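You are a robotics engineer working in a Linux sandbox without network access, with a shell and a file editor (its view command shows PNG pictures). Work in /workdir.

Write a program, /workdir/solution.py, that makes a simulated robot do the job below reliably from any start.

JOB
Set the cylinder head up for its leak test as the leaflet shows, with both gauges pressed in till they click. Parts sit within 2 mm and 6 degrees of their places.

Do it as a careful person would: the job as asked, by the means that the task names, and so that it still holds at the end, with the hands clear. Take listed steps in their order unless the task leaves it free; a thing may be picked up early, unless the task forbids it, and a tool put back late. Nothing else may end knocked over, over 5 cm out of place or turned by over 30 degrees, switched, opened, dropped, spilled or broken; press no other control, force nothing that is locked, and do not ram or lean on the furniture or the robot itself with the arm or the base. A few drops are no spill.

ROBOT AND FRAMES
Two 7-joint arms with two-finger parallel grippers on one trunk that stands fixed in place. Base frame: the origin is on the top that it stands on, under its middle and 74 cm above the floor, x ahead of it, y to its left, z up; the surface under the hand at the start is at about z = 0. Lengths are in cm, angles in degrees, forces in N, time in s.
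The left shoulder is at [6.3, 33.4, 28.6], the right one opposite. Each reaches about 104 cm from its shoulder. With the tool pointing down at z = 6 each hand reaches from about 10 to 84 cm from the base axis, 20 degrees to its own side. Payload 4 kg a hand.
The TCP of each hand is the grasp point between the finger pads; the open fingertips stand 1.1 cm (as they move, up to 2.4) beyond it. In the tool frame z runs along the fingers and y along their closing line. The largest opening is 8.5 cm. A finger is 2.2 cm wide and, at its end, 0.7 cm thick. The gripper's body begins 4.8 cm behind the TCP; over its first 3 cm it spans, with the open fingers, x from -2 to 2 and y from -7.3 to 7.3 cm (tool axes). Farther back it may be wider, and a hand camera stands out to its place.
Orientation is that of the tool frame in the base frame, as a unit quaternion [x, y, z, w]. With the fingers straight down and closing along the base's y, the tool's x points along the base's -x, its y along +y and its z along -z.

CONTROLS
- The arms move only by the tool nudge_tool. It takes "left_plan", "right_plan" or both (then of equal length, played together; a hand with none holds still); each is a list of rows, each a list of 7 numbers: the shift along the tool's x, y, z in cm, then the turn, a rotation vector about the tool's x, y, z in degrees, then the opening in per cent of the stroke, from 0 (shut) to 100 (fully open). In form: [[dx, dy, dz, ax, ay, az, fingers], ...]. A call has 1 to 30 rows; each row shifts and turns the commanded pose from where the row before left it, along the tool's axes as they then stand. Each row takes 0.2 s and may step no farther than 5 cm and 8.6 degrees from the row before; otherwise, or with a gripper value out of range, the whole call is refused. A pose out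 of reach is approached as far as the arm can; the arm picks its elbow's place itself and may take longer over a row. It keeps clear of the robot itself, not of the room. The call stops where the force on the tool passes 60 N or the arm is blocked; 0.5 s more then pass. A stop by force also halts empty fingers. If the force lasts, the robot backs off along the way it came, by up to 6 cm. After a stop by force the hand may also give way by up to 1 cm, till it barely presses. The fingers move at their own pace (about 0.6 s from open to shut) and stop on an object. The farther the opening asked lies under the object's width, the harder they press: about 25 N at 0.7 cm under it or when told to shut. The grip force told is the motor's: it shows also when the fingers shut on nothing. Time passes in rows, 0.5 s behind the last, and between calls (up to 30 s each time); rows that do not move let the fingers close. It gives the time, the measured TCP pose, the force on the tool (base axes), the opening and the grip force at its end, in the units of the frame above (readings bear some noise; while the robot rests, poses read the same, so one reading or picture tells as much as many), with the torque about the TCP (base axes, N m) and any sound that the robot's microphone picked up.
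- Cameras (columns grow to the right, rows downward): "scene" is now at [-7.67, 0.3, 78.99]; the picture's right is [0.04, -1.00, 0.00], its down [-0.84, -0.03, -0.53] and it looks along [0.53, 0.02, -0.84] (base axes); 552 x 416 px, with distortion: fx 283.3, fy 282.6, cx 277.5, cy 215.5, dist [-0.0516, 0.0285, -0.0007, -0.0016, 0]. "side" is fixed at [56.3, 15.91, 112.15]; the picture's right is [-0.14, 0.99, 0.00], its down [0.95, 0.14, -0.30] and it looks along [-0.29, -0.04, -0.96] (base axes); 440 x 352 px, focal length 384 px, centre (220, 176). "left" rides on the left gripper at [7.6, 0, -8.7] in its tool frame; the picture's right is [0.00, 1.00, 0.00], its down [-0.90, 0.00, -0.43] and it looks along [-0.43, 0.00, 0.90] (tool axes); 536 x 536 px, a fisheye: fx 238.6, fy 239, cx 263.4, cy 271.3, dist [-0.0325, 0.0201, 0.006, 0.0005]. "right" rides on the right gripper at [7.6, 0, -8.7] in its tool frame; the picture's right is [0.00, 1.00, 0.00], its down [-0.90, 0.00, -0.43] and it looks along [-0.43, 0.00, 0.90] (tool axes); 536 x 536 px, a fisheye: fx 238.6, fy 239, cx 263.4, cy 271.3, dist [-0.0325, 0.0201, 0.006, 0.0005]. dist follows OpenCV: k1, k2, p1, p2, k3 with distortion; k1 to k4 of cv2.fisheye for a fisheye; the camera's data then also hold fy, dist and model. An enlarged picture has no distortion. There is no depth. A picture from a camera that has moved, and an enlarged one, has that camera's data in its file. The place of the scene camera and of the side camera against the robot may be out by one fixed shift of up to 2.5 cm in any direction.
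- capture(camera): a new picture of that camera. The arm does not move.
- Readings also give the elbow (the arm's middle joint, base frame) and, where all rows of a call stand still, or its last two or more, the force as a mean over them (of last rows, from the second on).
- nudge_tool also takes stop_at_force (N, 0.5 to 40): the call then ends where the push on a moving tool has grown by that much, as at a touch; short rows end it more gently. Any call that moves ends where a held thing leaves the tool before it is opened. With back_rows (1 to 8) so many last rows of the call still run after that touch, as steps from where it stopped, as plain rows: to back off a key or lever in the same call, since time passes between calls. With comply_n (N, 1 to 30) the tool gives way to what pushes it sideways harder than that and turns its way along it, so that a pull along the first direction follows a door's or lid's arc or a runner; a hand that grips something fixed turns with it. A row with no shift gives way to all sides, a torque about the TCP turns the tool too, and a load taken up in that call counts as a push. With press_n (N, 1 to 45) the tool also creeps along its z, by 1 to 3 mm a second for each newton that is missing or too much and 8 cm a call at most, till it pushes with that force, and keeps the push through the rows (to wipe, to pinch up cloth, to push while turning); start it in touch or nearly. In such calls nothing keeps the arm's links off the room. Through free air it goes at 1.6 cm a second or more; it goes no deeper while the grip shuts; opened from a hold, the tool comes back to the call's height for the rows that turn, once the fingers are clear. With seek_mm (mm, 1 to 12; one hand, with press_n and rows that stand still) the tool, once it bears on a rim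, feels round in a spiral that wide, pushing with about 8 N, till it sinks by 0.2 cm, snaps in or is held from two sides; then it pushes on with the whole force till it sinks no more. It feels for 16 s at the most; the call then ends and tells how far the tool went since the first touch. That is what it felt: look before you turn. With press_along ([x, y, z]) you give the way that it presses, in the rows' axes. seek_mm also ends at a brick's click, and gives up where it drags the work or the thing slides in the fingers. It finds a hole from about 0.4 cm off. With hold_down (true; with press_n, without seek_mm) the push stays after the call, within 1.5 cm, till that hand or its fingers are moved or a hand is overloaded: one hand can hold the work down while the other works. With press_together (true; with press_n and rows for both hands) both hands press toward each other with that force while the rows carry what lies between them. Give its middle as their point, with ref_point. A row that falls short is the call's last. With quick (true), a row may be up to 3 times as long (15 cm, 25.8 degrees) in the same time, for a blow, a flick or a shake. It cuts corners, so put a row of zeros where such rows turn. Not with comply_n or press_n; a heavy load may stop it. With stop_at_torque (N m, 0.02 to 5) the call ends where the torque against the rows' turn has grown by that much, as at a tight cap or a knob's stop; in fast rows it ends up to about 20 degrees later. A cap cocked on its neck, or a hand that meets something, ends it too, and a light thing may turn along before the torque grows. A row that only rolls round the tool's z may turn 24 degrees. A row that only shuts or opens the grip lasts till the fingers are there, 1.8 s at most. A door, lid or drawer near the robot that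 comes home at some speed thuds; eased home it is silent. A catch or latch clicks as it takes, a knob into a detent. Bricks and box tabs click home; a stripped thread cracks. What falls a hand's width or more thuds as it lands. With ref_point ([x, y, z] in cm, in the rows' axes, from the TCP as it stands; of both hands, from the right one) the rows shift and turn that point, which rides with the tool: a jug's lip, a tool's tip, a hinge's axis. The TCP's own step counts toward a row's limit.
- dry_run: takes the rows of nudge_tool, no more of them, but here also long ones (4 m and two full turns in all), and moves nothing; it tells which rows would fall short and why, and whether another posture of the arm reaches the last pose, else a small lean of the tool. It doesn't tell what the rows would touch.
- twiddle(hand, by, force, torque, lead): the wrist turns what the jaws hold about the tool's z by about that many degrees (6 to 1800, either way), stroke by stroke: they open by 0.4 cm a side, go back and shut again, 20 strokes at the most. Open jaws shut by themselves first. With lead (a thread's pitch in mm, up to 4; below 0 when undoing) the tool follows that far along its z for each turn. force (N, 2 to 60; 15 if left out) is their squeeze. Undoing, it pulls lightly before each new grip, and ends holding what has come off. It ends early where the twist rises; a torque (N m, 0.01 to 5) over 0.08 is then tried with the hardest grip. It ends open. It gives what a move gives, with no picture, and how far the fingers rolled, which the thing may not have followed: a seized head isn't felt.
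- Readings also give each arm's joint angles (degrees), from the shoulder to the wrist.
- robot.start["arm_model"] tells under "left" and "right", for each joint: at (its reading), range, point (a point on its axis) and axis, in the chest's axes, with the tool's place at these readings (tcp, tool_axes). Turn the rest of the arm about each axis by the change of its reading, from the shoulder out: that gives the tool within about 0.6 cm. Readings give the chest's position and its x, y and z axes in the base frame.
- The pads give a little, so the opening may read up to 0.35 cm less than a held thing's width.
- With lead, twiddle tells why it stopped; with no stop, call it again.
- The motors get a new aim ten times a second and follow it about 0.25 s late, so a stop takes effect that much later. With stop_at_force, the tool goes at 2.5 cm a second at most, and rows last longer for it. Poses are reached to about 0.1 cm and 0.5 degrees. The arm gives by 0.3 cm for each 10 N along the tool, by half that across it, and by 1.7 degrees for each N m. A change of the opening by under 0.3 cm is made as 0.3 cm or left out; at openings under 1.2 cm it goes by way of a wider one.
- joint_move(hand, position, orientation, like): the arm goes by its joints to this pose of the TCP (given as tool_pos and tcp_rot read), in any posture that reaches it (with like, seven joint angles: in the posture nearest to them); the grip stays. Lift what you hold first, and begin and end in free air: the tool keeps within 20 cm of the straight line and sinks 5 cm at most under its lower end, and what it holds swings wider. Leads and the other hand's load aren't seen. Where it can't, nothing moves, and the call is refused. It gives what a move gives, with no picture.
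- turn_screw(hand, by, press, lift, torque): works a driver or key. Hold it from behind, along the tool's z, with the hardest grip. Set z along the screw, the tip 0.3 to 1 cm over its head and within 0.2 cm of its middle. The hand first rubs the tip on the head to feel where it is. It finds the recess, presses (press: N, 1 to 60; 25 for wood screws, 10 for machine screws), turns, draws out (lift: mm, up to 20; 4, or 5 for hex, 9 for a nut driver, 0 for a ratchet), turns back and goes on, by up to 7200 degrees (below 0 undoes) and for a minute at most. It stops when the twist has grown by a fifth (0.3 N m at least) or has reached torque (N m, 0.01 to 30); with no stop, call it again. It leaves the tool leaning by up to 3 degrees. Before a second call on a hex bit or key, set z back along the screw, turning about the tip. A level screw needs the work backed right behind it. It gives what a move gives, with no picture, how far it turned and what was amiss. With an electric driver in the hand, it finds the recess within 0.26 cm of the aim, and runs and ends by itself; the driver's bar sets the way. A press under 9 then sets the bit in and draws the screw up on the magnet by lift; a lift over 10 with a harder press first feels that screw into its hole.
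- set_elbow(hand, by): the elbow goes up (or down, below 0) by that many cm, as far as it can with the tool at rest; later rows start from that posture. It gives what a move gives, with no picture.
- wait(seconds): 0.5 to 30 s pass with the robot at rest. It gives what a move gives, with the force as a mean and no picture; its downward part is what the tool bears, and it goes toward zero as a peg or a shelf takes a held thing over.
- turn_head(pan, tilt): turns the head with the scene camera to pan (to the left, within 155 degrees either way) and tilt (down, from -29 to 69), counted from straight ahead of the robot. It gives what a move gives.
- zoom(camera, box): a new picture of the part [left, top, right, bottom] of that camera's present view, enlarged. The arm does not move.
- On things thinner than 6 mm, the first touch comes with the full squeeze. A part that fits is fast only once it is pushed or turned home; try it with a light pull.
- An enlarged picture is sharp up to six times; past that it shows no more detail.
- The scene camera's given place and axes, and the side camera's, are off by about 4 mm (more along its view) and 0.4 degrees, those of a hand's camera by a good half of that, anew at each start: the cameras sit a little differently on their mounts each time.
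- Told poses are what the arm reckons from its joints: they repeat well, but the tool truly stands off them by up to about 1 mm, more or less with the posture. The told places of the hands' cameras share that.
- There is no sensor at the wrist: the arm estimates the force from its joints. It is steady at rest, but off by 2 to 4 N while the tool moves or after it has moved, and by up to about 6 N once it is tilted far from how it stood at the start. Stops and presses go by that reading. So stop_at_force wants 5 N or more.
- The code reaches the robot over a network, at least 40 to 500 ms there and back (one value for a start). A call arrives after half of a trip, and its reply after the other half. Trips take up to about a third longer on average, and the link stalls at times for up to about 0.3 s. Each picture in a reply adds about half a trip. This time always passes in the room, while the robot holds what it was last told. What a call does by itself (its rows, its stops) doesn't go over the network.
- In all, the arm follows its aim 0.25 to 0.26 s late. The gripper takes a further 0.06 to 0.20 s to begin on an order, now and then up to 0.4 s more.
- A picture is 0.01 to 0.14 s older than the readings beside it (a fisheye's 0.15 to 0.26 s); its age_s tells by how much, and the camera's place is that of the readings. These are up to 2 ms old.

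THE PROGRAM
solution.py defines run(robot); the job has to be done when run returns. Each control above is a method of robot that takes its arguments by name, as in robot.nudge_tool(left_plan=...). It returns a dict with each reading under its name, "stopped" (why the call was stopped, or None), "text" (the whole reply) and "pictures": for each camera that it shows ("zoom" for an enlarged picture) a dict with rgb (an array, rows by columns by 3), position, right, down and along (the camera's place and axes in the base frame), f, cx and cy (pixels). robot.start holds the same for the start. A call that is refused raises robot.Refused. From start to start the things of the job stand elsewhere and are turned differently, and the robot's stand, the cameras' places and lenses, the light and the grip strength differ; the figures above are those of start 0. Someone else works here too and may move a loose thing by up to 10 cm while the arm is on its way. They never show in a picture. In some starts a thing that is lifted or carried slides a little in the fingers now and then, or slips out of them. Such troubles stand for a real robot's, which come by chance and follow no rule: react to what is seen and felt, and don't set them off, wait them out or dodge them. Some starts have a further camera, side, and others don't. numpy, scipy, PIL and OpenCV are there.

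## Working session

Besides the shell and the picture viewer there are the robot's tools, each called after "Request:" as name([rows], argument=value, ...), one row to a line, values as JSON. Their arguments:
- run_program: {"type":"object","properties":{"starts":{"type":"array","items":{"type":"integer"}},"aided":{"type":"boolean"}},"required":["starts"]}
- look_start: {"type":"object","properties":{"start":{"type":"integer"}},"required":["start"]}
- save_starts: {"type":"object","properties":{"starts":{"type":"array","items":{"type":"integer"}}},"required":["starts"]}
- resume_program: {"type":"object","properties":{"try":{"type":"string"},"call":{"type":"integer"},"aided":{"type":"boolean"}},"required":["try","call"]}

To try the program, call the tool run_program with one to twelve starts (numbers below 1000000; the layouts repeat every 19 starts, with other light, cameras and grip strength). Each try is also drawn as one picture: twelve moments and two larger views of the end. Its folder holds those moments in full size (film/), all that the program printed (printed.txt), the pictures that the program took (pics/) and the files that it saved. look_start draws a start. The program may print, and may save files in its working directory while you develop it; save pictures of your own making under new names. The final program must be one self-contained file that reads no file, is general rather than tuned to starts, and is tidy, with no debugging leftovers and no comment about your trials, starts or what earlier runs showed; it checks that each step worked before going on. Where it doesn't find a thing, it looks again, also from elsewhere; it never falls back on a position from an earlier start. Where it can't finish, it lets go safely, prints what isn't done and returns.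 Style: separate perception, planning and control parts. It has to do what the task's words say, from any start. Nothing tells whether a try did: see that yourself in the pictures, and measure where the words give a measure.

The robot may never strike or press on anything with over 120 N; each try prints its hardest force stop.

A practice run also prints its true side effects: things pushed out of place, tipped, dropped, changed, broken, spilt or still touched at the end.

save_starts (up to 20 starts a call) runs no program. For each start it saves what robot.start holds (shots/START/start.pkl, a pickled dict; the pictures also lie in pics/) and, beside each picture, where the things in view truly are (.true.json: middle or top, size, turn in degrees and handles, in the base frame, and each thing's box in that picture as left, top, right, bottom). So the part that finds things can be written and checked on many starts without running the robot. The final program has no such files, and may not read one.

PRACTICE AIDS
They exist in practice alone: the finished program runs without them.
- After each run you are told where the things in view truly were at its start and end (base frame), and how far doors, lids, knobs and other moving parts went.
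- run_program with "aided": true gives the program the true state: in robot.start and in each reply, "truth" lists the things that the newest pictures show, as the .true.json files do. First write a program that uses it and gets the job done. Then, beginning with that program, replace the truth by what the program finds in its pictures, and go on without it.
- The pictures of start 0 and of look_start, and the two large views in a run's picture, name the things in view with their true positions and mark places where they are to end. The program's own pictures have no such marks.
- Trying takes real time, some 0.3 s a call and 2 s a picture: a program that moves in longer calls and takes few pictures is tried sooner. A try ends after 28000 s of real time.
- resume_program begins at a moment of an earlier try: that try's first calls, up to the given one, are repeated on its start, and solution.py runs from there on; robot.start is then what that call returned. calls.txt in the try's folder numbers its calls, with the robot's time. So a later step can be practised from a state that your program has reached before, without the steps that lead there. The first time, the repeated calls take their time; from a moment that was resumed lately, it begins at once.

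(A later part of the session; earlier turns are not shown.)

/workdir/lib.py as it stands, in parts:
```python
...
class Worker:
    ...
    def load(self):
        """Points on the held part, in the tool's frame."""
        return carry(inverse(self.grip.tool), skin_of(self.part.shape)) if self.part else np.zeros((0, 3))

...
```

```bash
cd /workdir && cat runs/033_start140508/printed.txt; ls -la --time-style=full-iso runs/033_start140508/pics | tail -8; ls runs/033_start140508/pics | wc -l
```

```text
Setback: the right arm finds no free way
Setback: the right arm finds no free way
Setback: the right arm finds no free way
Setback: the right arm finds no free way
Setback: the right arm finds no free way
Setback: the right arm finds no free way
Setback: the right arm finds no free way
Setback: the right arm finds no free way
Setback: the right arm finds no free way
Setback: the right arm finds no free way
Setback: the right arm finds no free way
Setback: the right arm finds no free way
Setback: the right arm finds no free way
Setback: the right arm finds no free way
Setback: the right arm finds no free way
Setback: the right arm finds no free way
Setback: the right arm finds no free way
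Setback: the right arm finds no free way
Setback: the right arm finds no free way
Setback: the right arm finds no free way
Setback: the right arm finds no free way
Setback: the right arm finds no free way
Setback: the right arm finds no free way
Setback: the right arm finds no free way
Setback: the right arm finds no free way
-rw-r--r-- 1 agent agent    197 1970-01-01 00:00:00.000000000 +0000 274_zoom.json
-rw-r--r-- 1 agent agent 291594 1970-01-01 00:00:00.000000000 +0000 274_zoom.png
-rw-r--r-- 1 agent agent    197 1970-01-01 00:00:00.000000000 +0000 275_zoom.json
-rw-r--r-- 1 agent agent 308815 1970-01-01 00:00:00.000000000 +0000 275_zoom.png
-rw-r--r-- 1 agent agent    197 1970-01-01 00:00:00.000000000 +0000 285_zoom.json
-rw-r--r-- 1 agent agent 281229 1970-01-01 00:00:00.000000000 +0000 285_zoom.png
-rw-r--r-- 1 agent agent    196 1970-01-01 00:00:00.000000000 +0000 292_zoom.json
-rw-r--r-- 1 agent agent 293191 1970-01-01 00:00:00.000000000 +0000 292_zoom.png
184
```

```bash
cd /workdir && python - <<'E'
import cv2,numpy as np,glob,json
fs=sorted(glob.glob('runs/033_start140508/pics/*_zoom.png'))[-24:]
ims=[]
for f in fs:
    im=cv2.imread(f)
    s=300/max(im.shape[:2]); im=cv2.resize(im,None,fx=s,fy=s,interpolation=cv2.INTER_AREA)
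    c=np.zeros((300,300,3),np.uint8); c[:im.shape[0],:im.shape[1]]=im
    cv2.putText(c,f.split('/')[-1][:3],(4,18),0,0.6,(0,255,255),2); ims.append(c)
rows=[np.hstack(ims[i:i+6]) for i in range(0,24,6)]
cv2.imwrite('tmp/m140.png',np.vstack(rows))
for f in fs[-6:]: print(f[-12:], json.load(open(f[:-4]+'.json')))
E
cat src/70_robot.py
```

```text
271_zoom.png {'position': [25.2, -14.48, 32.77], 'right': [-0.0007, -0.9136, 0.4067], 'down': [-0.903, 0.1754, 0.3924], 'along': [-0.4298, -0.3669, -0.825], 'f': 693.1, 'cx': 669.8, 'cy': 916.8, 'age_s': 0.177}
272_zoom.png {'position': [25.2, -14.48, 32.77], 'right': [-0.0006, -0.9136, 0.4067], 'down': [-0.903, 0.1754, 0.3924], 'along': [-0.4298, -0.3669, -0.825], 'f': 687.8, 'cx': 666.2, 'cy': 422.4, 'age_s': 0.186}
274_zoom.png {'position': [25.2, -14.48, 32.77], 'right': [-0.0007, -0.9136, 0.4067], 'down': [-0.903, 0.1754, 0.3924], 'along': [-0.4298, -0.3669, -0.825], 'f': 688.7, 'cx': 172.3, 'cy': 911.9, 'age_s': 0.191}
275_zoom.png {'position': [25.2, -14.48, 32.77], 'right': [-0.0007, -0.9136, 0.4067], 'down': [-0.903, 0.1754, 0.3924], 'along': [-0.4298, -0.3669, -0.825], 'f': 696.1, 'cx': 173.0, 'cy': 423.2, 'age_s': 0.187}
285_zoom.png {'position': [12.7, 12.35, 16.71], 'right': [-0.9665, -0.0013, -0.2567], 'down': [-0.135, 0.8532, 0.5039], 'along': [0.2184, 0.5216, -0.8247], 'f': 1108.3, 'cx': 267.6, 'cy': 166.1, 'age_s': 0.203}
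292_zoom.png {'position': [14.19, 13.08, 17.02], 'right': [-0.9689, -0.0033, -0.2474], 'down': [-0.1301, 0.8575, 0.4978], 'along': [0.2105, 0.5146, -0.8312], 'f': 884.5, 'cx': 265.2, 'cy': 1.3, 'age_s': 0.181}
# =============================================================================
# Control: the robot's hands and cameras
# =============================================================================

class Trouble(Exception):
    """A step did not work; the job looks again, first around the place given, and goes on from what it finds."""

    def __init__(self, what, where=None):
        super().__init__(what)
        self.where = where


class Body:
    """The robot's controls in terms of poses, with its newest readings."""

    def __init__(self, robot):
        self.robot, self.readings, self.clicks = robot, dict(robot.start), 0
        self.arms = {hand: Arm(robot.start, hand) for hand in HANDS}
        pictures = robot.start["pictures"]
        self.lenses = {hand: pictures.get(hand) or robot.capture(camera=hand)["pictures"][hand] for hand in HANDS}
        self.told_mount = {hand: inverse(self.tool(hand)) @ camera_pose(self.lenses[hand]) for hand in HANDS}
        self.mount, self.metal = dict(self.told_mount), dict.fromkeys(HANDS, 200.0)
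        self.asked = {hand: min(self.opening(hand), STROKE) for hand in HANDS}

    def call(self, control, **arguments):
        try:
            reply = getattr(self.robot, control)(**arguments)
        except self.robot.Refused as refusal:
            raise Trouble(f"{control} was refused: {refusal}") from refusal
        self.readings.update(reply)
        self.clicks += any(sound in str(reply.get("heard")) for sound in ("snap", "click"))
        return reply

    def tool(self, hand):
        return pose(self.readings[hand + "_tool_pos"], Rotation.from_quat(self.readings[hand + "_tcp_rot"]).as_matrix())

    def posture(self, hand):
        return np.array(self.readings[hand + "_joint angles"])

    def opening(self, hand):
        return self.readings[hand + "_opening"]

    def solids(self, hand, body=HAND_BODY):
        return [solid.at(self.tool(hand)) for solid in finger_solids(self.opening(hand)) + body]

    def rows(self, hand, legs):
        """The rows that take the tool in straight lines through poses, each with its own step."""
        rows, last = [], self.tool(hand)
        for end, step in legs:
            start, (length, turned) = last, gap(last, end)
            count = int(max(length / step, turned / min(8.0, 4 * step))) + 1
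            for i in range(count):
                now = between(start, end, (i + 1) / count)
                move, last = inverse(last) @ now, now
                rows.append([*move[:3, 3].tolist(), *rotvec(move[:3, :3]).tolist(), 100 * self.asked[hand] / STROKE])
        return rows

    def slide(self, hand, *legs, force):
        """Goes through each (pose, step) in a straight line, till it meets that force; tells whether it arrived."""
        rows = self.rows(hand, legs)
        for first in range(0, len(rows), 30):
            if self.call("nudge_tool", **{hand + "_plan": rows[first:first + 30]}, stop_at_force=force)["stopped"]:
                break
        length, turned = gap(self.tool(hand), legs[-1][0])
        return length < 0.3 and turned < 2.5

    def set_opening(self, hand, width):
        self.asked[hand] = float(np.clip(width, 0, STROKE))
        self.call("nudge_tool", **{hand + "_plan": [[0, 0, 0, 0, 0, 0, 100 * self.asked[hand] / STROKE]]})

    def swing(self, hand, space, tool, posture):
        """Goes to a pose by the joints along a free path; tells whether it got there.

        Where the robot refuses, the hand rises a little, so that the next try begins with more room.
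        """
        arm = self.arms[hand]
        way = space.path(arm.exact(posture, tool))
        for posture in way or ():
            goal = tool if posture is way[-1] else arm.chain(posture)[1][0]
            try:
                reply = self.call("joint_move", hand=hand, position=goal[:3, 3].tolist(), like=posture.tolist(),
                                  orientation=Rotation.from_matrix(goal[:3, :3]).as_quat().tolist())
            except Trouble:
                higher = shifted(self.tool(hand), 5 * Z)
                if higher[2, 3] < 30 and space.gaps(shifted(higher, np.outer((-3, 0), Z))).min() > FREE_AIR:
                    self.slide(hand, (higher, 1.0), force=12)
                return False
            if reply["stopped"]:
                raise Trouble(f"the {hand} arm did not arrive: {reply['stopped']}", self.tool(hand)[:3, 3])
            if posture is not way[-1] and np.abs(self.posture(hand) - posture).max() > 25:
                return False
        return way is not None

    def rest(self, hand):
        """Waits till the arm has stopped swaying."""
        for _ in range(5):
            before = self.tool(hand)
            self.call("wait", seconds=0.5)
            length, turned = gap(before, self.tool(hand))
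            if length < 0.025 and turned < 0.08:
                break

    def view(self, hand, points, tiles=1, margin=0.0):
        """An enlarged picture of some points from that hand's camera, with the arm at rest."""
        points = (points[:, None] + margin * np.vstack([np.eye(3), -np.eye(3)])).reshape(-1, 3)
        boxes = zoom_boxes(self.lenses[hand], self.tool(hand) @ self.mount[hand], points, tiles)
        picture = stitch([self.call("zoom", camera=hand, box=box)["pictures"]["zoom"] for box in boxes])
        own = [solid.grown(0.06) for solid in self.solids(hand, [PALM]) + self.solids(other(hand))]
        return View(picture, camera_pose(picture) @ inverse(self.told_mount[hand]) @ self.mount[hand],
                    own + [arm.column for arm in self.arms.values()], self.metal[hand])
```

View /workdir/tmp/m140.png

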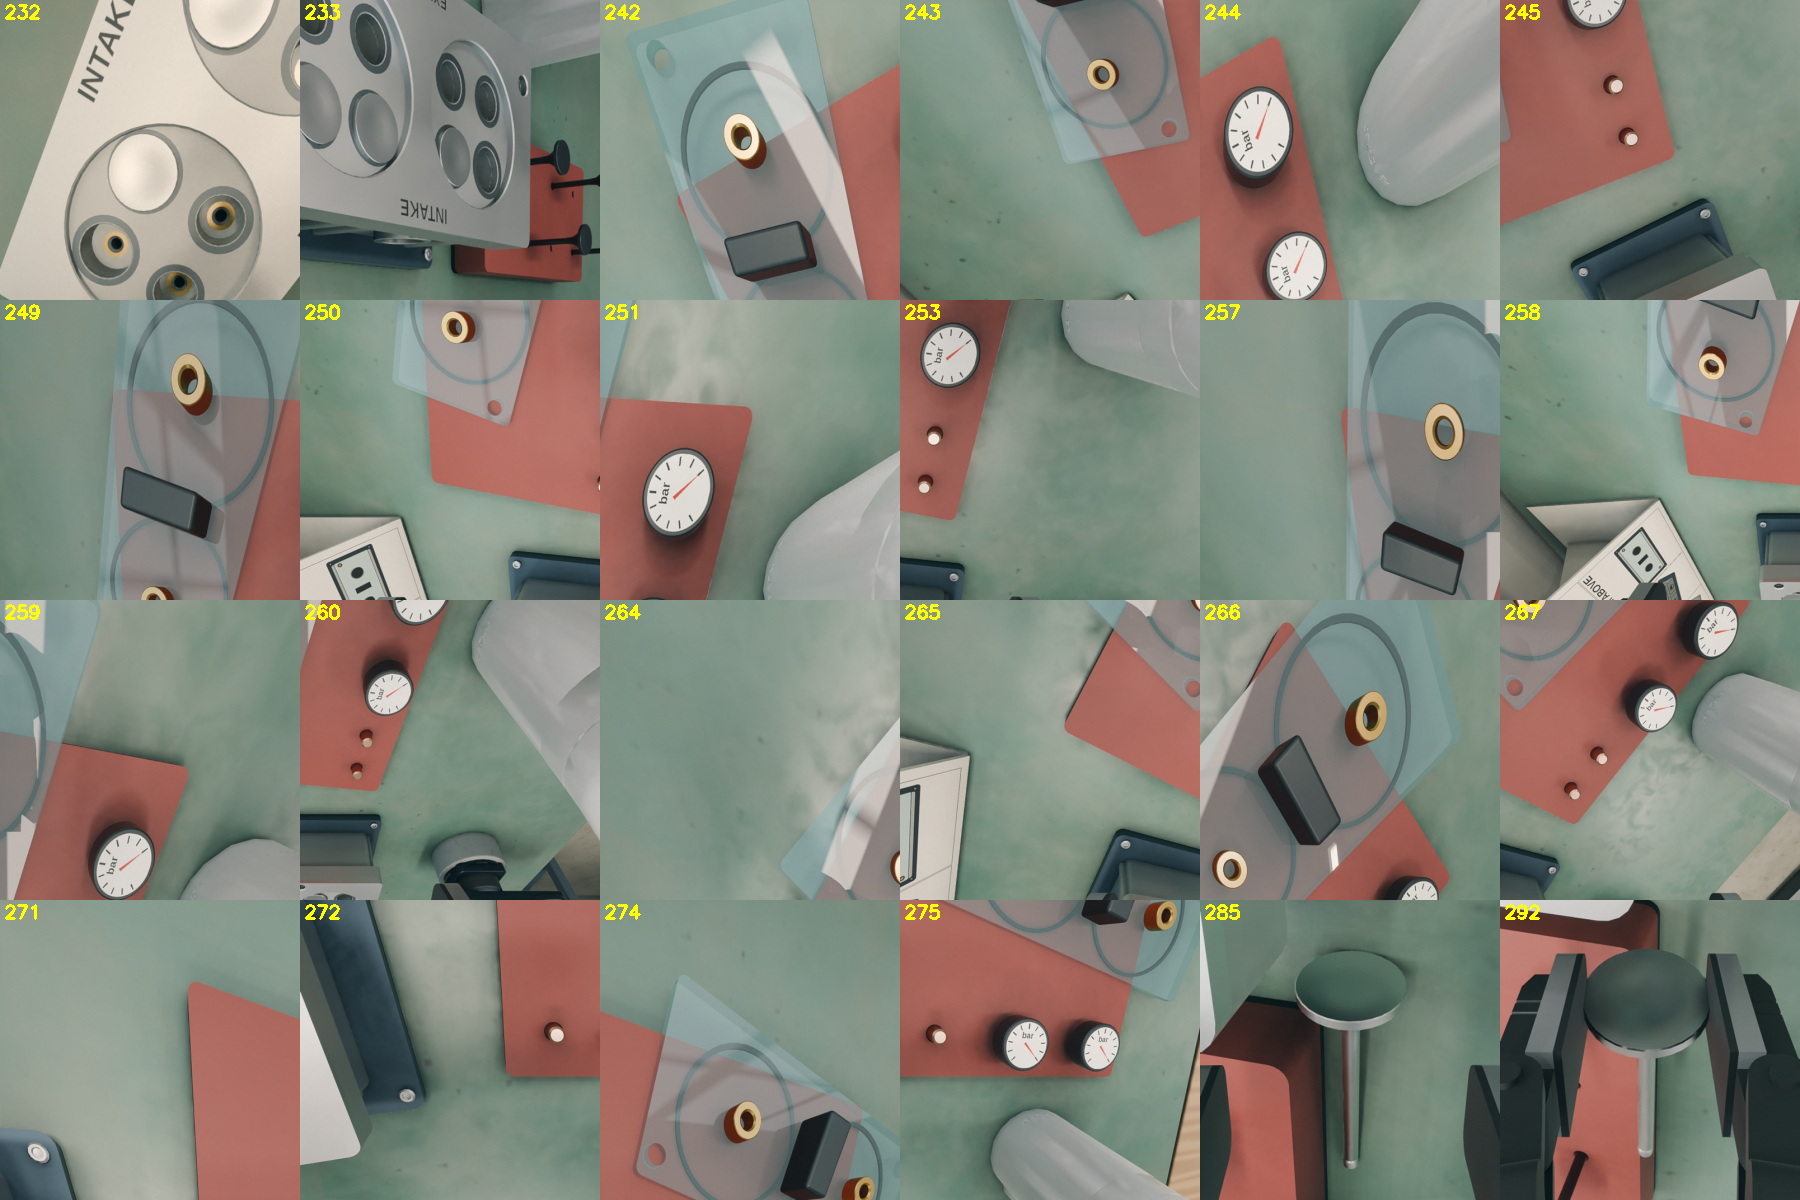

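```bash
cd /workdir && cat src/50_arms.py; cat mkdev.sh; cat tmp/exp_long.py; cat devhook.py | head -120
```

```text
# =============================================================================
# Planning: arm postures and free paths
# =============================================================================

HANDS = ("left", "right")
FREE_AIR = 1.8                      # the least gap that a move by the joints keeps
MAST = cylinder(4.5, 0, 85, pose((0, 0, 0), turn(Y, -4)))
TABLE = Box((-200, -200, -50), (200, 200, 0))
UNKNOWN_ROOM = [Box((-200, -200, -50), (-20, 200, 200)), Box((-200, -200, 88), (200, 200, 200))]


def other(hand):
    return HANDS[hand == "left"]


@functools.lru_cache(None)
def hand_points(opening, step=0.4):
    """Points on the hand's surface, closer together on the fingers than on the body."""
    fingers = [solid.skin(step * (1 if i % 4 < 2 else 2)) for i, solid in enumerate(finger_solids(opening))]
    return np.vstack(fingers + [solid.skin(max(3 * step, 2.0)) for solid in HAND_BODY])


@functools.lru_cache(None)
def skin_of(shape, step=0.6):
    return np.vstack([solid.skin(step) for solid in shape.solids])


def euler_zyz(rotation):
    """Both sets of z-y-z angles of a stack of rotations."""
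    first = np.stack([np.arctan2(rotation[..., 1, 2], rotation[..., 0, 2]),
                      np.arccos(np.clip(rotation[..., 2, 2], -1, 1)),
                      np.arctan2(rotation[..., 2, 1], -rotation[..., 2, 0])], -1)
    return first, first * (1, -1, 1) + (np.pi, 0, np.pi)


class Arm:
    """One arm's kinematics, and its links as balls along the lines between its joints."""

    SWIVELS = np.radians(np.arange(-105, 106, 15))
    LINKS = ((1, 3, 5.8), (3, 5, 5.0), (5, 6, 4.4))     # from joint, to joint, radius

    def __init__(self, start, hand):
        model, chest = start["arm_model"][hand], pose(start["chest position"], np.transpose(start["chest axes"]))
        points = carry(chest, np.vstack([model["point"], model["tcp"]]))
        axes = unit(np.vstack([model["axis"], model["tool_axes"]])) @ chest[:3, :3].T
        for i, reading in enumerate(model["at"]):
            back = turn(axes[i], -reading)
            points[i + 1:] = (points[i + 1:] - points[i]) @ back.T + points[i]
            axes[i + 1:] = axes[i + 1:] @ back.T
        self.points, self.axes, self.tool_axes = points, axes[:7], axes[7:].T
        self.low, self.high = np.transpose(model["range"])
        self.low[1] = -50                       # the arm is not to reach over backwards
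        self.shoulder = np.array([*points[0, :2], points[1, 2]])
        self.lengths = np.diff(points[[1, 3, 5, 7], 2])
        self.column = cylinder(4.7, 0, self.shoulder[2] + 4, pose(self.shoulder * (1, 1, 0)))

    def chain(self, postures):
        """The joints' places and the tool's pose for each of a stack of postures."""
        postures = np.atleast_2d(postures)
        rotation, places = np.eye(3), [np.tile(self.points[0], (len(postures), 1))]
        for i in range(7):
            rotation = rotation @ turn(self.axes[i], postures[:, i])
            places.append(places[-1] + rotation @ (self.points[i + 1] - self.points[i]))
        return np.stack(places, 1), pose(places[-1], rotation @ self.tool_axes)

    def reaches(self, tools):
        span = norm(tools[..., :3, 3] - self.lengths[2] * tools[..., :3, 2] - self.shoulder)
        return (span > 26.0) & (span < 71.5)

    def postures(self, tools):
        """The postures (K x N x 7) that pass through N nearby tool poses inside the joints' ranges."""
        if not self.reaches(tools).all():
            return np.zeros((0, len(tools), 7))
        upper, fore, last = self.lengths
        to_wrist = tools[:, :3, 3] - last * tools[:, :3, 2] - self.shoulder
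        span, way = norm(to_wrist)[:, None], unit(to_wrist)
        bend = np.arccos((span ** 2 - upper ** 2 - fore ** 2) / (2 * upper * fore))
        along = (upper ** 2 - fore ** 2 + span ** 2) / (2 * span)
        up, swivel = unit(Z - way[:, 2:] * way), self.SWIVELS[:, None, None]
        out = np.cos(swivel) * up + np.sin(swivel) * np.cross(way, up)
        elbow = along * way + np.sqrt(upper ** 2 - along ** 2) * out
        upper_axes = frame(elbow, to_wrist - elbow)
        wrist = np.swapaxes(upper_axes @ turn(Y, np.degrees(bend[:, 0])), -1, -2) @ tools[:, :3, :3] @ self.tool_axes.T
        bend = np.broadcast_to(bend, elbow.shape[:2] + (1,))
        angles = np.vstack([np.concatenate([a, bend, b], -1) for a in euler_zyz(upper_axes) for b in euler_zyz(wrist)])
        angles = (np.degrees(angles) * np.sign(self.axes.sum(1)) + 180) % 360 - 180
        inside = (self.room(angles) > (9, 6, 9, 1, 9, 5, 9)).all((1, 2))
        return angles[inside & (np.abs(np.diff(angles, axis=1)) < 50).all((1, 2))]

    def room(self, postures):
        return np.minimum(postures - self.low, self.high - postures)

    def exact(self, posture, tool):
        """The posture near a rough one that puts the tool just at a pose."""
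        for _ in range(6):
            tools = self.chain(np.vstack([posture, posture + 0.01 * np.eye(7)]))[1]
            error = np.hstack([tools[:, :3, 3] - tool[:3, 3], 0.3 * rotvec(tools[:, :3, :3] @ tool[:3, :3].T)])
            slope = (error[1:] - error[0]).T / 0.01
            posture = posture - slope.T @ np.linalg.solve(slope @ slope.T + 1e-4 * np.eye(6), error[0])
        return posture

    def link_gaps(self, postures, solids):
        """The gap between the links and the nearest solid in each posture."""
        joints, share = self.chain(postures)[0], np.linspace(0, 1, 9)[:, None, None]
        gaps = [clearance(joints[:, a] + share * (joints[:, b] - joints[:, a]), solids, 14).min(0) - radius
                for a, b, radius in self.LINKS]
        own = clearance(joints[:, 5:7], [self.column], 14).min(1) - 5.2
        return np.min(gaps + [own, (clearance(joints[:, [3, 5]], solids, 14) - (7, 5.6)).min(1)], 0)

    def solids(self, posture, opening):
        joints, tools = self.chain(posture)
        links = [cylinder(radius + 1.0, -5, norm(joints[0, b] - joints[0, a]) + 5,
                          pose(joints[0, a], frame(joints[0, b] - joints[0, a]))) for a, b, radius in self.LINKS]
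        return links + [self.column] + [solid.grown(1.5).at(tools[0]) for solid in HAND_BODY + finger_solids(opening)]


class Space:
    """Where one arm may go, with the points of its hand and of what that holds."""

    def __init__(self, arm, posture, solids, points):
        self.arm, self.posture, self.solids, self.points = arm, np.array(posture), solids, points

    def gaps(self, tools, points=None, enough=4.0):
        points = self.points if points is None else points
        return clearance(carry(tools, points), self.solids + [self.arm.column], enough).min(-1)

    def best_postures(self, tools, since=None):
        """The clear postures through these tool poses, the handiest first, with their costs."""
        postures = self.arm.postures(np.array(tools))
        if not len(postures):
            return postures, np.zeros(0)
        flat = postures.reshape(-1, 7)
        gaps = self.arm.link_gaps(flat, self.solids).reshape(len(postures), -1).min(1)
        elbows = self.arm.chain(postures[:, 0])[0][:, 3, 2]
        travel = np.abs(postures[:, 0] - (self.posture if since is None else since))
        cramp = np.maximum(np.array([30, 20, 30, 8, 30, 20, 30]) - self.arm.room(postures).min(1), 0).sum(1)
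        twist = np.maximum(np.abs(postures[:, 0, [0, 2, 4]]) - 70, 0).sum(1)
        costs = (0.015 * twist + 0.03 * cramp + 0.2 * np.maximum(5 - gaps, 0) + 0.03 * np.maximum(62 - elbows, 0)
                 + 0.004 * travel.max(1) + 0.001 * travel.sum(1)
                 + 0.003 * np.abs(np.diff(postures, axis=1)).sum((1, 2)))
        order = [i for i in np.argsort(costs) if gaps[i] > 1.0]
        return postures[order], costs[order]

    def margins(self, postures):
        tools = self.arm.chain(postures)[1]
        return np.minimum(self.gaps(tools), self.arm.link_gaps(postures, self.solids) + 1.0)

    def is_free(self, start, end):
        """Whether the straight way by the joints keeps clear, the more so the farther from its ends."""
        travel, ends = np.abs(end - start).max(), self.margins(np.array([start, end]))
        share = spread(0, 1, 2.5 / max(travel, 2.5))[:, None]
        postures = start + share * (end - start)
        least = np.minimum(ends - 0.2 * np.abs(ends) - 0.05, FREE_AIR)
        wanted = np.minimum((least + 0.03 * travel * np.hstack([share, 1 - share])).min(1), 3.0)
        return all((self.margins(postures[i::4]) > wanted[i::4]).all() for i in (2, 0, 1, 3) if len(postures) > i)

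    def path(self, goal):
        """Postures that lead to a goal by straight, free ways; None where none is found."""
        if self.margins(goal[None])[0] < 0.25:
            return None
        if self.is_free(self.posture, goal):
            return self.straightened([self.posture, goal])
        random, trees = np.random.default_rng(0), [[[self.posture]], [[goal]]]
        for attempt in range(300):
            via = self.posture + random.uniform(-0.1, 1.1) * (goal - self.posture)
            via = np.clip(via + random.normal(size=7) * (12 + attempt / 5), self.arm.low + 10, self.arm.high - 10)
            if self.margins(via[None])[0] < 3:
                continue
            ways = []
            for tree in trees:
                nearest = sorted(tree, key=lambda way: len(way) * 30 + np.abs(way[-1] - via).max())[:3]
                way = next((way + [via] for way in nearest if self.is_free(way[-1], via)), None)
                if way:
                    tree.append(way)
                    ways.append(way)
            if len(ways) == 2:
                return self.straightened(ways[0] + ways[1][-2::-1])
        return None

    def straightened(self, way):
        """The way's later postures, with more between where the tool would swing wide or dip."""
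        result = []
        for start, end in zip(way, way[1:]):
            share = np.linspace(0, 1, 13)[:, None]
            places = self.arm.chain(start + share * (end - start))[1][:, :3, 3]
            wide = norm(places - places[0] - share * (places[-1] - places[0])).max() > 15
            if wide or places[:, 2].min() < places[[0, -1], 2].min() - 3.5:
                result += self.straightened([start, (start + end) / 2, end])
            else:
                result.append(end)
        return result


def look_poses(space, mount, target, way, distance, roll=None):
    """Tool poses and postures from which the camera sees a target along about that way, the best first."""
    found = []
    for lean, further in ((0, 0), (10, 0), (0, 6), (20, 3), (30, 8)):
        for about in np.arange(0, 360, 60 if lean else 360):
            along = frame(way) @ turn(Z, about) @ turn(X, lean) @ Z
            rolls = np.arange(0, 360, 30.0)
            rotations = frame(along, -X) @ turn(Z, rolls)
            tools = pose(target - (distance + further) * along - rotations @ mount[:3, 3], rotations)
            for tool, turned, free in zip(tools, rolls, space.gaps(tools) > 3):
                off = 0 if roll is None else abs((turned - roll + 180) % 360 - 180)
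                postures, costs = space.best_postures([tool]) if free and off < 50 else ([], [])
                if len(costs):
                    found.append((costs[0] + 0.02 * off, tool, postures[0, 0]))
        if len(found) > 1:
            break
    return [entry[1:] for entry in sorted(found, key=lambda entry: entry[0])]


#!/bin/bash
# solution.py = library + logging hooks (+ an optional experiment file)
cd /workdir; ./build.sh
{ cat lib.py; cat <<'X'

_run=run
def run(robot):
    import sys; sys.path.insert(0,'/workdir'); import devhook; devhook.install(globals(),robot)
    try: return globals().get('experiment',_run)(robot)
    except devhook.Stop: print('DEV STOP')
X
[ -n "$1" ] && cat $1; } > solution.py
SAME=8; LIMIT=3000
"""Development hooks: logs calls and fits, saves overlays and checkpoints."""
import time, pickle, traceback, functools, cv2, numpy as np, os, glob
class Stop(Exception): pass
def install(G,robot):
    log=open('trace.txt','w'); S=dict(t=0,n=0,calls=0); t0=time.time()
    np.set_printoptions(precision=2,suppress=True,linewidth=200)
    def say(*a): print('%6.1f'%S['t'],*a,file=log,flush=True)
    G['say']=say; G['S']=S
    Body=G['Body']; call=Body.call; gap=G['gap']; angle=G['angle']; Z=G['Z']; inverse=G['inverse']; carry=G['carry']
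    def logged_call(self,control,**a):
        try: r=call(self,control,**a)
        except G['Trouble'] as e: say('    REFUSED',str(e)[:200]); raise
        S['t']=r.get('time',S['t']); S['body']=self; S['calls']+=1
        h=a.get('hand') or ('left' if 'left_plan' in a else 'right' if 'right_plan' in a else None)
        if h:
            if control=='joint_move': extra='dq %.0f'%np.abs(self.posture(h)-a['like']).max()
            else: extra='rows %d'%len(a.get(h+'_plan',()))
            say('   ',control[:5],h[0],self.tool(h)[:3,3],'F',np.round(self.readings[h+'_ft_force']),'op',self.opening(h),extra,(r['stopped'] or '')[:110],r.get('heard') or '','REACH' if 'reach' in r['text'] else '')
        elif r.get('heard'): say('    heard',r['heard'])
        return r
    Body.call=logged_call
    view=Body.view
    def logged_view(self,hand,*a,**k):
        v=view(self,hand,*a,**k); S['n']+=1; v.picture['n']=S['n']
        pickle.dump(dict(pic={k:x for k,x in v.picture.items() if k!='im'},camera=v.camera,metal=v.metal,tool=self.tool(hand),opening=self.opening(hand),hand=hand,robot=[(type(s).__name__,s.low,s.high,s.where) for s in v.robot]),open('v%03d.pkl'%S['n'],'wb'))
        S['last']=S.get('last','')+' %d%s'%(S['n'],hand[0]); return v
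    Body.view=logged_view
    def ns(): return 'v'+S.pop('last','')
    def draw(v,t,col=None):
        im=v.picture.setdefault('im',v.picture['rgb'].copy())
        _,px,_,_,_,vis=G['trace'](v,t.shape,t.pose[None],list(v.robot))
        for u in px[vis]: cv2.circle(im,tuple(np.round(u*16).astype(int)),14,col or((0,255,0) if isinstance(t.shape,G['Turned']) else (255,0,255)),-1,cv2.LINE_AA,4)
        cv2.imwrite('o%03d.jpg'%v.picture['n'],im[...,::-1],[1,92])
    def wrap(name,show):
        f=G.get(name)
        if f is None: return
        def g(*a,**k):
            t=time.time(); r=f(*a,**k)
            try: show(r,time.time()-t,*a,**k)
            except Exception: say(traceback.format_exc())
            return r
        G[name]=g
    def six(a,b):
        d=inverse(a)@b; return d[:3,3],G['rotvec'](d[:3,:3]).round(1)
    def s_spot(r,dt,v,part,*a,**k): draw(v,r); say('  spot',ns(),r.shape.name,'%.2f'%r.score,r.middle,'d',r.middle-part.middle,'%.1f'%angle(r.axis,part.axis))
    def s_reg(r,dt,v,th,*a,**k):
        draw(r[0],th,(0,200,255)); S['reg']=S.get('reg','')+' %.2f %s'%(r[1],carry(r[0].camera@inverse(v.camera),th.middle)-th.middle)
    def s_hand(r,dt,views,shape,guess,pads):
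        for v in views: draw(v,r)
        pickle.dump(dict(shape=shape.name,guess=guess,pads=pads,pose=r.pose,views=[(v.picture['n'],v.camera,[(type(s).__name__,s.low,s.high,s.where) for s in v.robot]) for v in views]),open('h%03d.pkl'%views[0].picture['n'],'wb'))
        say('  in_hand',ns(),'%.2f'%r.score,'tip',r.pose[:3,3],'d',(r.pose-guess)[:3,3],'turn %.1f'%angle(r.axis,guess[:3,2]),'lean %.1f'%angle(r.axis,Z),'| reg'+S.pop('reg',''),'t%.1f'%dt)
    def s_place(r,dt,views,shape,home,highest,screens):
        for v in views: draw(v,r)
        pickle.dump(dict(shape=shape.name,home=home,highest=highest,screens=[(type(s).__name__,s.low,s.high,s.where) for s in screens],views=[(v.picture['n'],v.camera,[(type(s).__name__,s.low,s.high,s.where) for s in v.robot]) for v in views]),open('p%03d.pkl'%views[0].picture['n'],'wb'))
        say('  in_place',ns(),shape.name,'%.2f'%r.score,(r.pose-home)[:3,3],'lean %.1f'%angle(r.axis,Z),'| reg'+S.pop('reg',''))
    def s_parts(r,dt,views,wanted,middle,reach,things):
        pickle.dump(dict(wanted={k.name:n for k,n in wanted.items()},middle=middle,reach=reach,things=[(t.shape.name,t.pose) for t in things],views=[v.picture['n'] for v in views]),open('f%03d.pkl'%views[0].picture['n'],'wb'))
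        say('  found',ns(),list(wanted.values()),['%s %.2f/%.2f %s %.0f'%(p.shape.name[0],p.score,p.margin,p.middle.round(1),angle(p.axis,Z)) for p in r],'t%.0f'%dt)
    def s_fix(r,dt,*a,**k): say('  fixture',r.shape.name,'%.2f'%r.score,r.middle,'t%.0f'%dt)
    def s_cal(r,dt,*a,**k): say('  calibrate',ns(),*six(np.eye(4),r[0]),'%.2f'%r[1].score,r[1].middle)
    def s_picks(r,dt,space,part,grips,*a,**k):
        d=lambda p:'w%.1f pitch %.0f op %.1f cost %.1f z%s lift %s'%(p.grip.width,np.degrees(np.arctan2(-p.grip.tool[0,2],-p.grip.tool[2,2])),p.opening,p.cost,p.tool[:3,2],p.lift)
        say('  picks',part.shape.name,part.middle,'%.0f'%angle(part.axis,Z),len(r),d(r[0]) if r else '','t%.1f'%dt)
    for n,f in dict(spot=s_spot,register=s_reg,in_hand=s_hand,in_place=s_place,find_parts=s_parts,find_fixture=s_fix,calibrate=s_cal,plan_picks=s_picks).items(): wrap(n,f)
    G['draw']=draw
    def method(cls,name):
        f=getattr(cls,name)
        def g(self,*a,**k):
            if name=='fill': save(self)
            if name in('fill','survey') and not S.get('fin') and (time.time()-t0>G.get('LIMIT',2400) or S.get('same',0)>=G.get('SAME',3)): say('DEV STOP'); raise Stop()
            if name=='finish': S['fin']=1
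            say(name.upper(),*[x if isinstance(x,(str,int,float)) else getattr(getattr(x,'shape',None),'name',x if isinstance(x,np.ndarray) and x.size<4 else '') for x in a],'| call %d real %.0f'%(S['calls'],time.time()-t0))
            try: return f(self,*a,**k)
            except G['Trouble'] as e:
                if not getattr(e,'said',0): say('!! TROUBLE',e); e.said=1; S['same']=S.get('same',0)+1 if S.get('text')==str(e) else 1; S['text']=str(e)
                raise
            except Stop: raise
            except Exception:
                say(traceback.format_exc()); raise
        setattr(cls,name,g)
    for cls in('Scout','Worker','Job'):
        for name in('survey','take','insert','fill','confirm','press','put_down','finish','audit'):
            if hasattr(G[cls],name): method(G[cls],name)
    # checkpoints
    shapes={v.name:v for v in G.values() if isinstance(v,(G['Rigid'],G['Turned']))}; PL=G['PLACES']
    def save(job):
        if job.worker.part is not None: return
        sc=job.scout; B=lambda b:(b.low,b.high)
        D=dict(things=[(t.shape.name,t.pose) for t in sc.things],placed={PL.index(p):sc.things.index(t) for p,t in sc.placed.items()},wall=B(sc.wall),unseen={k:B(b) for k,b in sc.unseen.items()},
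               calibrated=sc.calibrated,parked=sc.parked,mount=job.body.mount,metal=job.body.metal,told=job.body.told_mount,asked=job.body.asked,done=[PL.index(p) for p in job.done],doubt=job.doubt,failed=job.worker.failed,hand=job.worker.hand,calls=S['calls'],n=S['n'],
               key=[job.body.readings[h+'_tool_pos'] for h in G['HANDS']],time=S['t'],arm_model=robot.start.get('arm_model'))
        pickle.dump(D,open('c%04d.pkl'%S['calls'],'wb'))
    init=G['Job'].__init__
    def resumed(job,robot):
        init(job,robot); t=robot.start.get('time',0)
        if t<1: return
        best=None
        for f in sorted(glob.glob('/workdir/runs/*/c[0-9]*.pkl')):
            D=pickle.load(open(f,'rb')); d=np.abs(np.array(D['key'])-[robot.start[h+'_tool_pos'] for h in G['HANDS']]).max()+0.02*abs(D['time']-t)
            if best is None or d<best[0]: best=d,f,D
        d,f,D=best; say('RESUME',f,d); sc=job.scout; Box=G['Box']
        sc.things=[G['Thing'](shapes[n],P) for n,P in D['things']]; sc.placed={PL[i]:sc.things[j] for i,j in D['placed'].items()}
        sc.wall=Box(*D['wall']); sc.unseen={k:Box(*b) for k,b in D['unseen'].items()}; sc.calibrated=D['calibrated']; sc.parked=D['parked']
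        job.body.mount=D['mount']; job.body.metal=D.get('metal',job.body.metal); job.body.told_mount=D['told']; job.body.asked=D['asked']; job.done=[PL[i] for i in D['done']]; job.doubt=D['doubt']; job.worker.failed=D['failed']; job.worker.hand=D['hand']; S['calls']=D['calls']+2
    G['Job'].__init__=resumed
    # drop injection: starts 190..379 skip the valves and drop parts once
    import re
    m=re.search(r'start(\d+)',os.getcwd()); num=int(m[1]) if m else 0; say('cwd',os.getcwd())
    if 190<=num<380:
        rnd=np.random.default_rng(num); mode=num//19
        keep=PL[8:] if mode<16 else PL[:3]+PL[4:7]
        G['PLACES']=keep; W=G['Worker']; insert=W.insert; dropped=set()
        def dropping(w,place):
            if place in dropped or rnd.random()<0.15: dropped.add(place); return insert(w,place)
            dropped.add(place); share=rnd.choice([0,.5,1,1]); b=w.body
            if share:
                puts=G['plan_insertions'](w.space(),place,w.scout.home(place),w.grip); start=w.tool
                w.swing([(p.hover,p.posture) for p in puts])
                d=(start-w.tool)[:3,3]*(1,1,0); d=d*(1-share)+rnd.normal(size=3)*(2,2,0)
                w.slide((G['shifted'](w.tool,d+2*Z),2))
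```

```bash
cd /workdir && cat src/60_grips.py | sed -n 1,400p
```

```text
# =============================================================================
# Planning: where each part belongs, and how to take it and put it down
# =============================================================================

@dataclass(eq=False)
class Place:
    """Where a part belongs; heights count up from where it is home."""
    shape: object
    base: object            # the shape that it sits on
    home: np.ndarray        # its pose in that shape's frame
    clear: float            # the height at which it is clear of the base
    entry: float            # the height at which it meets its hole
    short: float            # the height from which it may be let go
    play: float             # how far off the middle its hole still catches it
    feel: float             # the force on the way in that counts as being blocked
    push: float             # the force that it is pushed home with


PLACES = ([Place(shape, HEAD, pose((x, y, VALVE_TIP)), DECK - VALVE_TIP, GUIDE - VALVE_TIP, 4.2, 0.3, 8, 8)
           for shape in SEATS for x, y in SEATS[shape]]
          + [Place(DOWEL, HEAD, pose((x, y, DECK - 1.0)), 1.0, 1.0, 0.3, 0.15, 14, 16) for x, y in DOWEL_HOLES]
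          + [Place(PLATE, HEAD, pose(DECK * Z), 1.6, 1.6, 0.0, 0.15, 12, 16)]
          + [Place(GAUGE, PLATE, pose((x, y, BOSS_TOP - 1.4)), 1.4, 1.4, 0.0, 0.2, 14, 30) for x, y in BOSSES])

HOVER = 3.0                 # how far over a place the straight moves begin
LAST_BIT = 2.5              # how far the hand goes along its fingers on its way to a part
BEARINGS = pose(rotation=turn(Z, np.arange(0, 360, 45)))        # the ways round in which a part is set aside


@dataclass(eq=False)
class Grip:
    """A way to hold a shape: the tool's pose in the shape's frame, and the width between the pads."""
    tool: np.ndarray
    width: float
    cost: float = 0.0
    firm: bool = True       # fit to put the part in its place; the others only serve to set it aside


def blindness(shape, pitch):
    """The cost of a lean at which a valve's head hides its stem, or the camera cannot see the deck around a dowel."""
    return 0.04 * max(0, 35 - abs(pitch - 45) if shape in SEATS else -30 - pitch if shape is DOWEL else 0)


def grips(shape, low, high, width, heights, pitches, bites, cost=0.0, firm=True):
    """Grips across the part of a shape between two heights, leaning by each pitch from its axis."""
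    line_ = np.linspace(low * Z, high * Z, 27)
    others = [solid for solid in shape.solids if solid.high[1] > width / 2 + 0.1]
    for height, pitch, bite, side in grid(heights, pitches, bites, (0, -0.5, 0.5)):
        tool = pose(height * Z, turn(Y, 180 + pitch)) @ pose((side, 0, bite - fingertip(width)))
        x, _, z = carry(inverse(tool), line_).T
        inside = np.minimum(PAD_HALF - np.abs(x), fingertip(width) - z)
        touch = np.mean(inside > 0.1) * (high - low)
        way_in = tool @ pose(-np.outer((0, 0.5, 1, 2, 3), Z))
        free = min(clearance(carry(way_in, hand_points(width + 0.6)), others).min(),
                   clearance(carry(tool, hand_points(width)), others).min())
        if free > 0.25 and inside.max() > 0.22 and touch > min(0.8, 0.9 * (high - low)):
            yield Grip(tool, width, cost + 0.008 * abs(pitch) + firm * blindness(shape, pitch) + 0.2 * abs(side)
                       + max(0, 0.8 - inside.max()), firm)


def pinches(shape, bite, sides):
    """Grips from the side on the two end faces of a turned shape's widest section."""
    radius, low, high = shape.sections[-1]
    for way, side, spin in grid((1, -1), either_way(sides), (0, 7.5)):
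        place = (radius - bite + fingertip(high - low), side, (low + high) / 2)
        tool = pose(rotation=turn(Z, spin)) @ pose(place, frame(-X, way * Y))
        yield Grip(tool, high - low, 2.3 + 0.6 * side ** 2, firm=False)


def either_way(values):
    return sorted({sign * value for value in values for sign in (1, -1)}, key=abs)


@functools.lru_cache(None)
def grips_of(shape):
    steep, flat = either_way(range(0, 76, 15)), either_way(range(45, 136, 15))
    if shape is PLATE:
        return list(grips(shape, 1.5, 4.5, 2.0, [3.4], either_way((0, 15, 30)), [1.2]))
    if shape is GAUGE:
        return [*grips(shape, 2.6, 4.4, 4.16, [3.6], steep, (0.5, 0.9)), *pinches(shape, 1.1, (0, 0.7)),
                *grips(shape, 2.6, 4.4, 4.16, [3.4], either_way((90, 120, 135, 150)), (0.35, 0.7), firm=False),
                *grips(shape, 0.0, 0.7, 0.95, (0.0, 0.3), either_way((115, 135, 150)), [0.4], 1.5, firm=False)]
    if shape is DOWEL:
        return [*grips(shape, 0.13, 2.47, 1.16, (1.7, 2.1), steep + [-85, 85], (0.1, 0.22, 0.35)),
                *pinches(shape, 0.9, (0, 0.5, 0.85))]
    return [*grips(shape, 8.5, 8.8, 2 * shape.radius, [8.65], steep, (0.5, 0.9)),
            *grips(shape, 0.5, 7.3, 0.53, (6.6, 5.5, 4.4, 3.5, 2.6, 1.5), flat, [0.4], firm=False),
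            *pinches(shape, 0.5, (0, 0.6, 1.0, 1.35))]


def spins(shape):
    """The turns that leave a shape as it is."""
    turns = pose(rotation=turn(Z, (0, 180) if shape is PLATE else np.arange(0, 360, 15)))
    return np.vstack([turns, turns @ pose(shape.length * Z, turn(X, 180))]) if shape is DOWEL else turns


def levelled(shape, where):
    """The same pose of a turned shape, with its y level."""
    return where if shape is PLATE else pose(where[:3, 3], frame(where[:3, 2], Z + 0.001 * X))


def release_width(grip):
    """How far the fingers open to let go; shut ones, which only press, stay shut."""
    return grip.width + (1.0 if grip.firm else 1.6) if grip.width else 0.0


@dataclass
class Put:
    """The part's pose when home, the height over that at which it is let go, and where the way in begins."""
    home: np.ndarray
    short: float
    hover: np.ndarray
    posture: np.ndarray
    cost: float


def plan_puts(space, shape, grip, homes, clear, most_short, lean=93):
    """Ways to put a held part down at one of some poses with the tool leaning by no more than that, the best first."""
    homes = (homes[:, None] @ spins(shape)).reshape(-1, 4, 4)
    tools = homes @ grip.tool
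    keep = (angle(tools[:, :3, 2], -Z) < lean) & (np.abs(tools[:, 2, 1]) < 0.4) & space.arm.reaches(tools)
    homes, tools, points = homes[keep], tools[keep], hand_points(release_width(grip), 0.8)
    shorts = np.full(len(tools), np.inf)
    for short in spread(0, most_short, 0.3):
        unsolved = np.flatnonzero(np.isinf(shorts))
        if len(unsolved):
            shorts[unsolved[space.gaps(shifted(tools[unsolved], short * Z), points, 1.0) > 0.25]] = short
    found = []
    for home, tool, short in zip(homes, tools, shorts):
        way = [shifted(tool, (clear + HOVER) * Z), shifted(tool, min(short, most_short) * Z)]
        postures, costs = space.best_postures(way) if np.isfinite(short) else ([], [])
        if len(costs) and space.gaps(way[0], points) > 1.5:
            room = space.gaps(way[1], hand_points(0, 0.8)[-200:], 3.0)
            found.append(Put(home, short, way[0], postures[0, 0],
                             costs[0] + 0.5 * short / (most_short + 0.1) + 0.2 * (3 - room)))
    return sorted(found, key=lambda put: put.cost)[:5]


def plan_insertions(space, place, home, grip):
    return plan_puts(space, place.shape, grip, home[None], place.clear, place.short) if grip.firm else []


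def free_spots(space, part, boards):
    """New spots on the bench around the boards that have room for a part; first the handy ones near the first board."""
    spots = grid(spread(21, 60, 3), spread(-60, 60, 3), [0])
    spots = spots[(np.min([norm(spots - board.middle) for board in boards], 0) < 21) & (norm(spots - part.middle) > 5)]
    room = clearance(spots + Z, [solid for solid in space.solids if solid is not TABLE] + [space.arm.column], 11)
    span = norm((spots - space.arm.shoulder)[:, :2])
    order = np.argsort(0.1 * norm(spots - part.middle) + 5 * (norm(spots - boards[0].middle) > 21)
                       + np.abs(span - np.clip(span, 36, 68)) - room)
    return spots[order[room[order] > part.shape.length / 2 + 2]]


def plan_hanging_puts(space, part, grip, boards):
    """Ways to let go of a part that has turned in the fingers, as it hangs and with its lowest point on the bench."""
    hanging = Thing(part.shape, pose(rotation=turn(Y, 180)) @ inverse(grip.tool))
    foot = hanging.middle * (1, 1, 0) + carry(hanging.pose, skin_of(part.shape, 0.3))[:, 2].min() * Z
    resting = BEARINGS @ shifted(hanging.pose, -foot)
    puts = (plan_puts(space, part.shape, grip, pose(site) @ resting, 1.5, 3.0, 40)
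            for site in free_spots(space, part, boards)[::3])
    return next(filter(None, puts), [])


def is_handy(space, part):
    """Whether the hand could take a part as it lies, with a firm grip that does not lean far from its axis."""
    steep = [grip for grip in grips_of(part.shape) if grip.firm and grip.tool[2, 2] < -0.45]
    return any(len(space.best_postures([tool])[1]) and way_in(space, tool, opening) is not None
               for _, _, tool, opening in holds(space, part, steep, [])[:40])


def plan_set_downs(space, part, grip, boards, drop, choosy=False):
    """Ways to set a part aside from no higher than `drop`; if choosy, only such that it is handy afterwards.

    The plate goes back to where it was.  Gauges and dowels are stood up if that can be done; a dowel may be let go
    leaning a little, as it rights itself.
    """
    shape = part.shape
    if shape is PLATE:
        return plan_puts(space, shape, grip, part.pose[None], 1.0, drop)
    spots = free_spots(space, part, boards)[:30 if choosy else 12:3]
    standing, leaning = (pose()[None], drop / 3, 93, 0), (BEARINGS @ pose(0.06 * Z, turn(Y, 8)), drop / 3, 93, 0)
    lying = BEARINGS @ lying_pose(shape), drop, 53 + 10 * drop, 6 * (shape is DOWEL)
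    upright = {DOWEL: [standing, leaning], GAUGE: [standing]}.get(shape, []) if grip.firm else []
    for resting, most_short, lean, cost in upright + [lying]:
        for site in spots:
            homes = [home for home in pose(site) @ resting if not choosy or is_handy(space, Thing(shape, home))]
            puts = plan_puts(space, shape, grip, np.reshape(homes, (-1, 4, 4)), 1.5, most_short, lean)
            if puts:
                return [replace(put, cost=put.cost + cost) for put in puts]
    return []


@dataclass
class Pick:
    """How to take a part: the tool's pose at it, the opening on the way in and the way out."""
    part: Thing
    grip: Grip
    tool: np.ndarray
    opening: float
    standoff: np.ndarray
    lift: np.ndarray
    posture: np.ndarray
    cost: float


def distance_between(a, b):
    return clearance(carry(a.pose, skin_of(a.shape, 0.3)), b.solids(), 20).min()


def burdens(part, loose, things):
    """The loose parts that lie on this one."""
    def lies_on(thing):
        skin = carry(thing.pose, skin_of(thing.shape, 0.3))
        gaps = clearance(skin, part.solids())
        return gaps.min() < 0.3 and clearance(skin[gaps.argmin()] + 0.5 * Z, part.solids()) > gaps.min() + 0.3

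    return [thing for thing in loose if thing is not part and hole_of(thing, things) is None and lies_on(thing)]


def holds(space, part, grips_, failed):
    """The grips on a part for which the hand has room, as (cost, grip, tool, opening), the best first."""
    found = []
    for grip in grips_:
        tools = levelled(part.shape, part.pose) @ spins(part.shape) @ grip.tool
        tools = tools[(tools[:, 2, 2] < -0.35) & (np.abs(tools[:, 2, 1]) < 0.6) & space.arm.reaches(tools)]
        shut = space.gaps(tools, hand_points(grip.width), 1.0)
        tools, shut = tools[shut > 0.08], shut[shut > 0.08]
        for play in (0.8, 0.3):
            points = hand_points(grip.width + 2 * play)
            gaps = np.min([shut] + [space.gaps(tools @ pose(-back * Z), points, 1.0) for back in (0, 1.5, 3.5)], 0)
            costs = (grip.cost + 1.5 * (0.8 - np.minimum(gaps, 0.8)) + 0.3 / (gaps + 0.2) + (0.8 - play)
                     + 0.5 * (1 + tools[:, 2, 2]) + np.abs(tools[:, 2, 1])
                     + sum(2 * np.exp(-norm((tools - tool)[:, :3].reshape(-1, 12)) ** 2) for tool in failed))
            found += [(costs[i], grip, tools[i], grip.width + 2 * play) for i in np.flatnonzero(gaps > 0.08)]
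            tools, shut = tools[gaps < 0.6], shut[gaps < 0.6]
    return sorted(found, key=lambda entry: entry[0])


def way_in(space, tool, opening):
    """The nearest pose in free air from which the hand can go on to a part, the last bit along its fingers."""
    for way in unit([-Z, *(0.5 * turn(Z, np.arange(0, 360, 60)) @ X - Z)]):
        tools = tool @ pose(np.outer(np.arange(0.5, 12), way) - LAST_BIT * Z)
        gaps = space.gaps(tools, hand_points(opening, 0.8), 2.0)
        free = 3 + np.flatnonzero(gaps[3:] > 1.6)
        if len(free) and gaps[:free[0]].min() > 0.1:
            return tools[free[0]]
    return None


def way_out(space, part, tool, width, overhangs):
    """The shortest straight lift that takes a held part into free air past the solids that may overhang it."""
    skin = carry(inverse(tool) @ part.pose, skin_of(part.shape))
    upright = part.axis[2] > 0.99
    for way in [Z] if upright else unit([Z, Z - tool[:3, 2], *(Z + 0.7 * turn(Z, np.arange(0, 360, 45)) @ X)]):
        lengths = np.arange(0, 16.1, 1.0)
        tools = shifted(tool, np.outer(lengths, way))
        fingers = space.gaps(tools, hand_points(width, 0.8), 3.0)
        rub = clearance(carry(tools, skin), overhangs, 1.0).min(1)
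        free = np.flatnonzero((np.minimum(fingers, space.gaps(tools, skin, 3.0)) > 2.4) & (lengths > 3))
        if len(free) and fingers[:free[0]].min() > 0.05 and rub[:free[0]].min() > min(rub[0], 0.1) - 0.15:
            return lengths[free[0]] * way
    return None


def plan_picks(space, part, grips_, overhangs, puts, failed, enough=6):
    """Ways to take a part, the best first; `puts` gives the ways to put it down from a grip."""
    found, put_cost = [], functools.lru_cache(None)(lambda grip: min([put.cost for put in puts(grip)] + [np.inf]))
    for cost, grip, tool, opening in holds(space, part, grips_, failed):
        if len(found) >= enough and cost > found[0].cost - 1.0 or len(found) >= 3 * enough:
            break
        standoff = way_in(space, tool, opening) if len(space.best_postures([tool])[1]) else None
        if standoff is None:
            continue
        lift = way_out(space, part, tool, grip.width, overhangs) if np.isfinite(put_cost(grip)) else None
        postures, costs = ([], []) if lift is None else space.best_postures([standoff, tool, shifted(tool, lift)])
        if len(costs):
            cost += costs[0] + put_cost(grip)
            found.append(Pick(part, grip, tool, opening, standoff, lift, postures[0, 0], cost))
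            found.sort(key=lambda pick: pick.cost)
    return found
```

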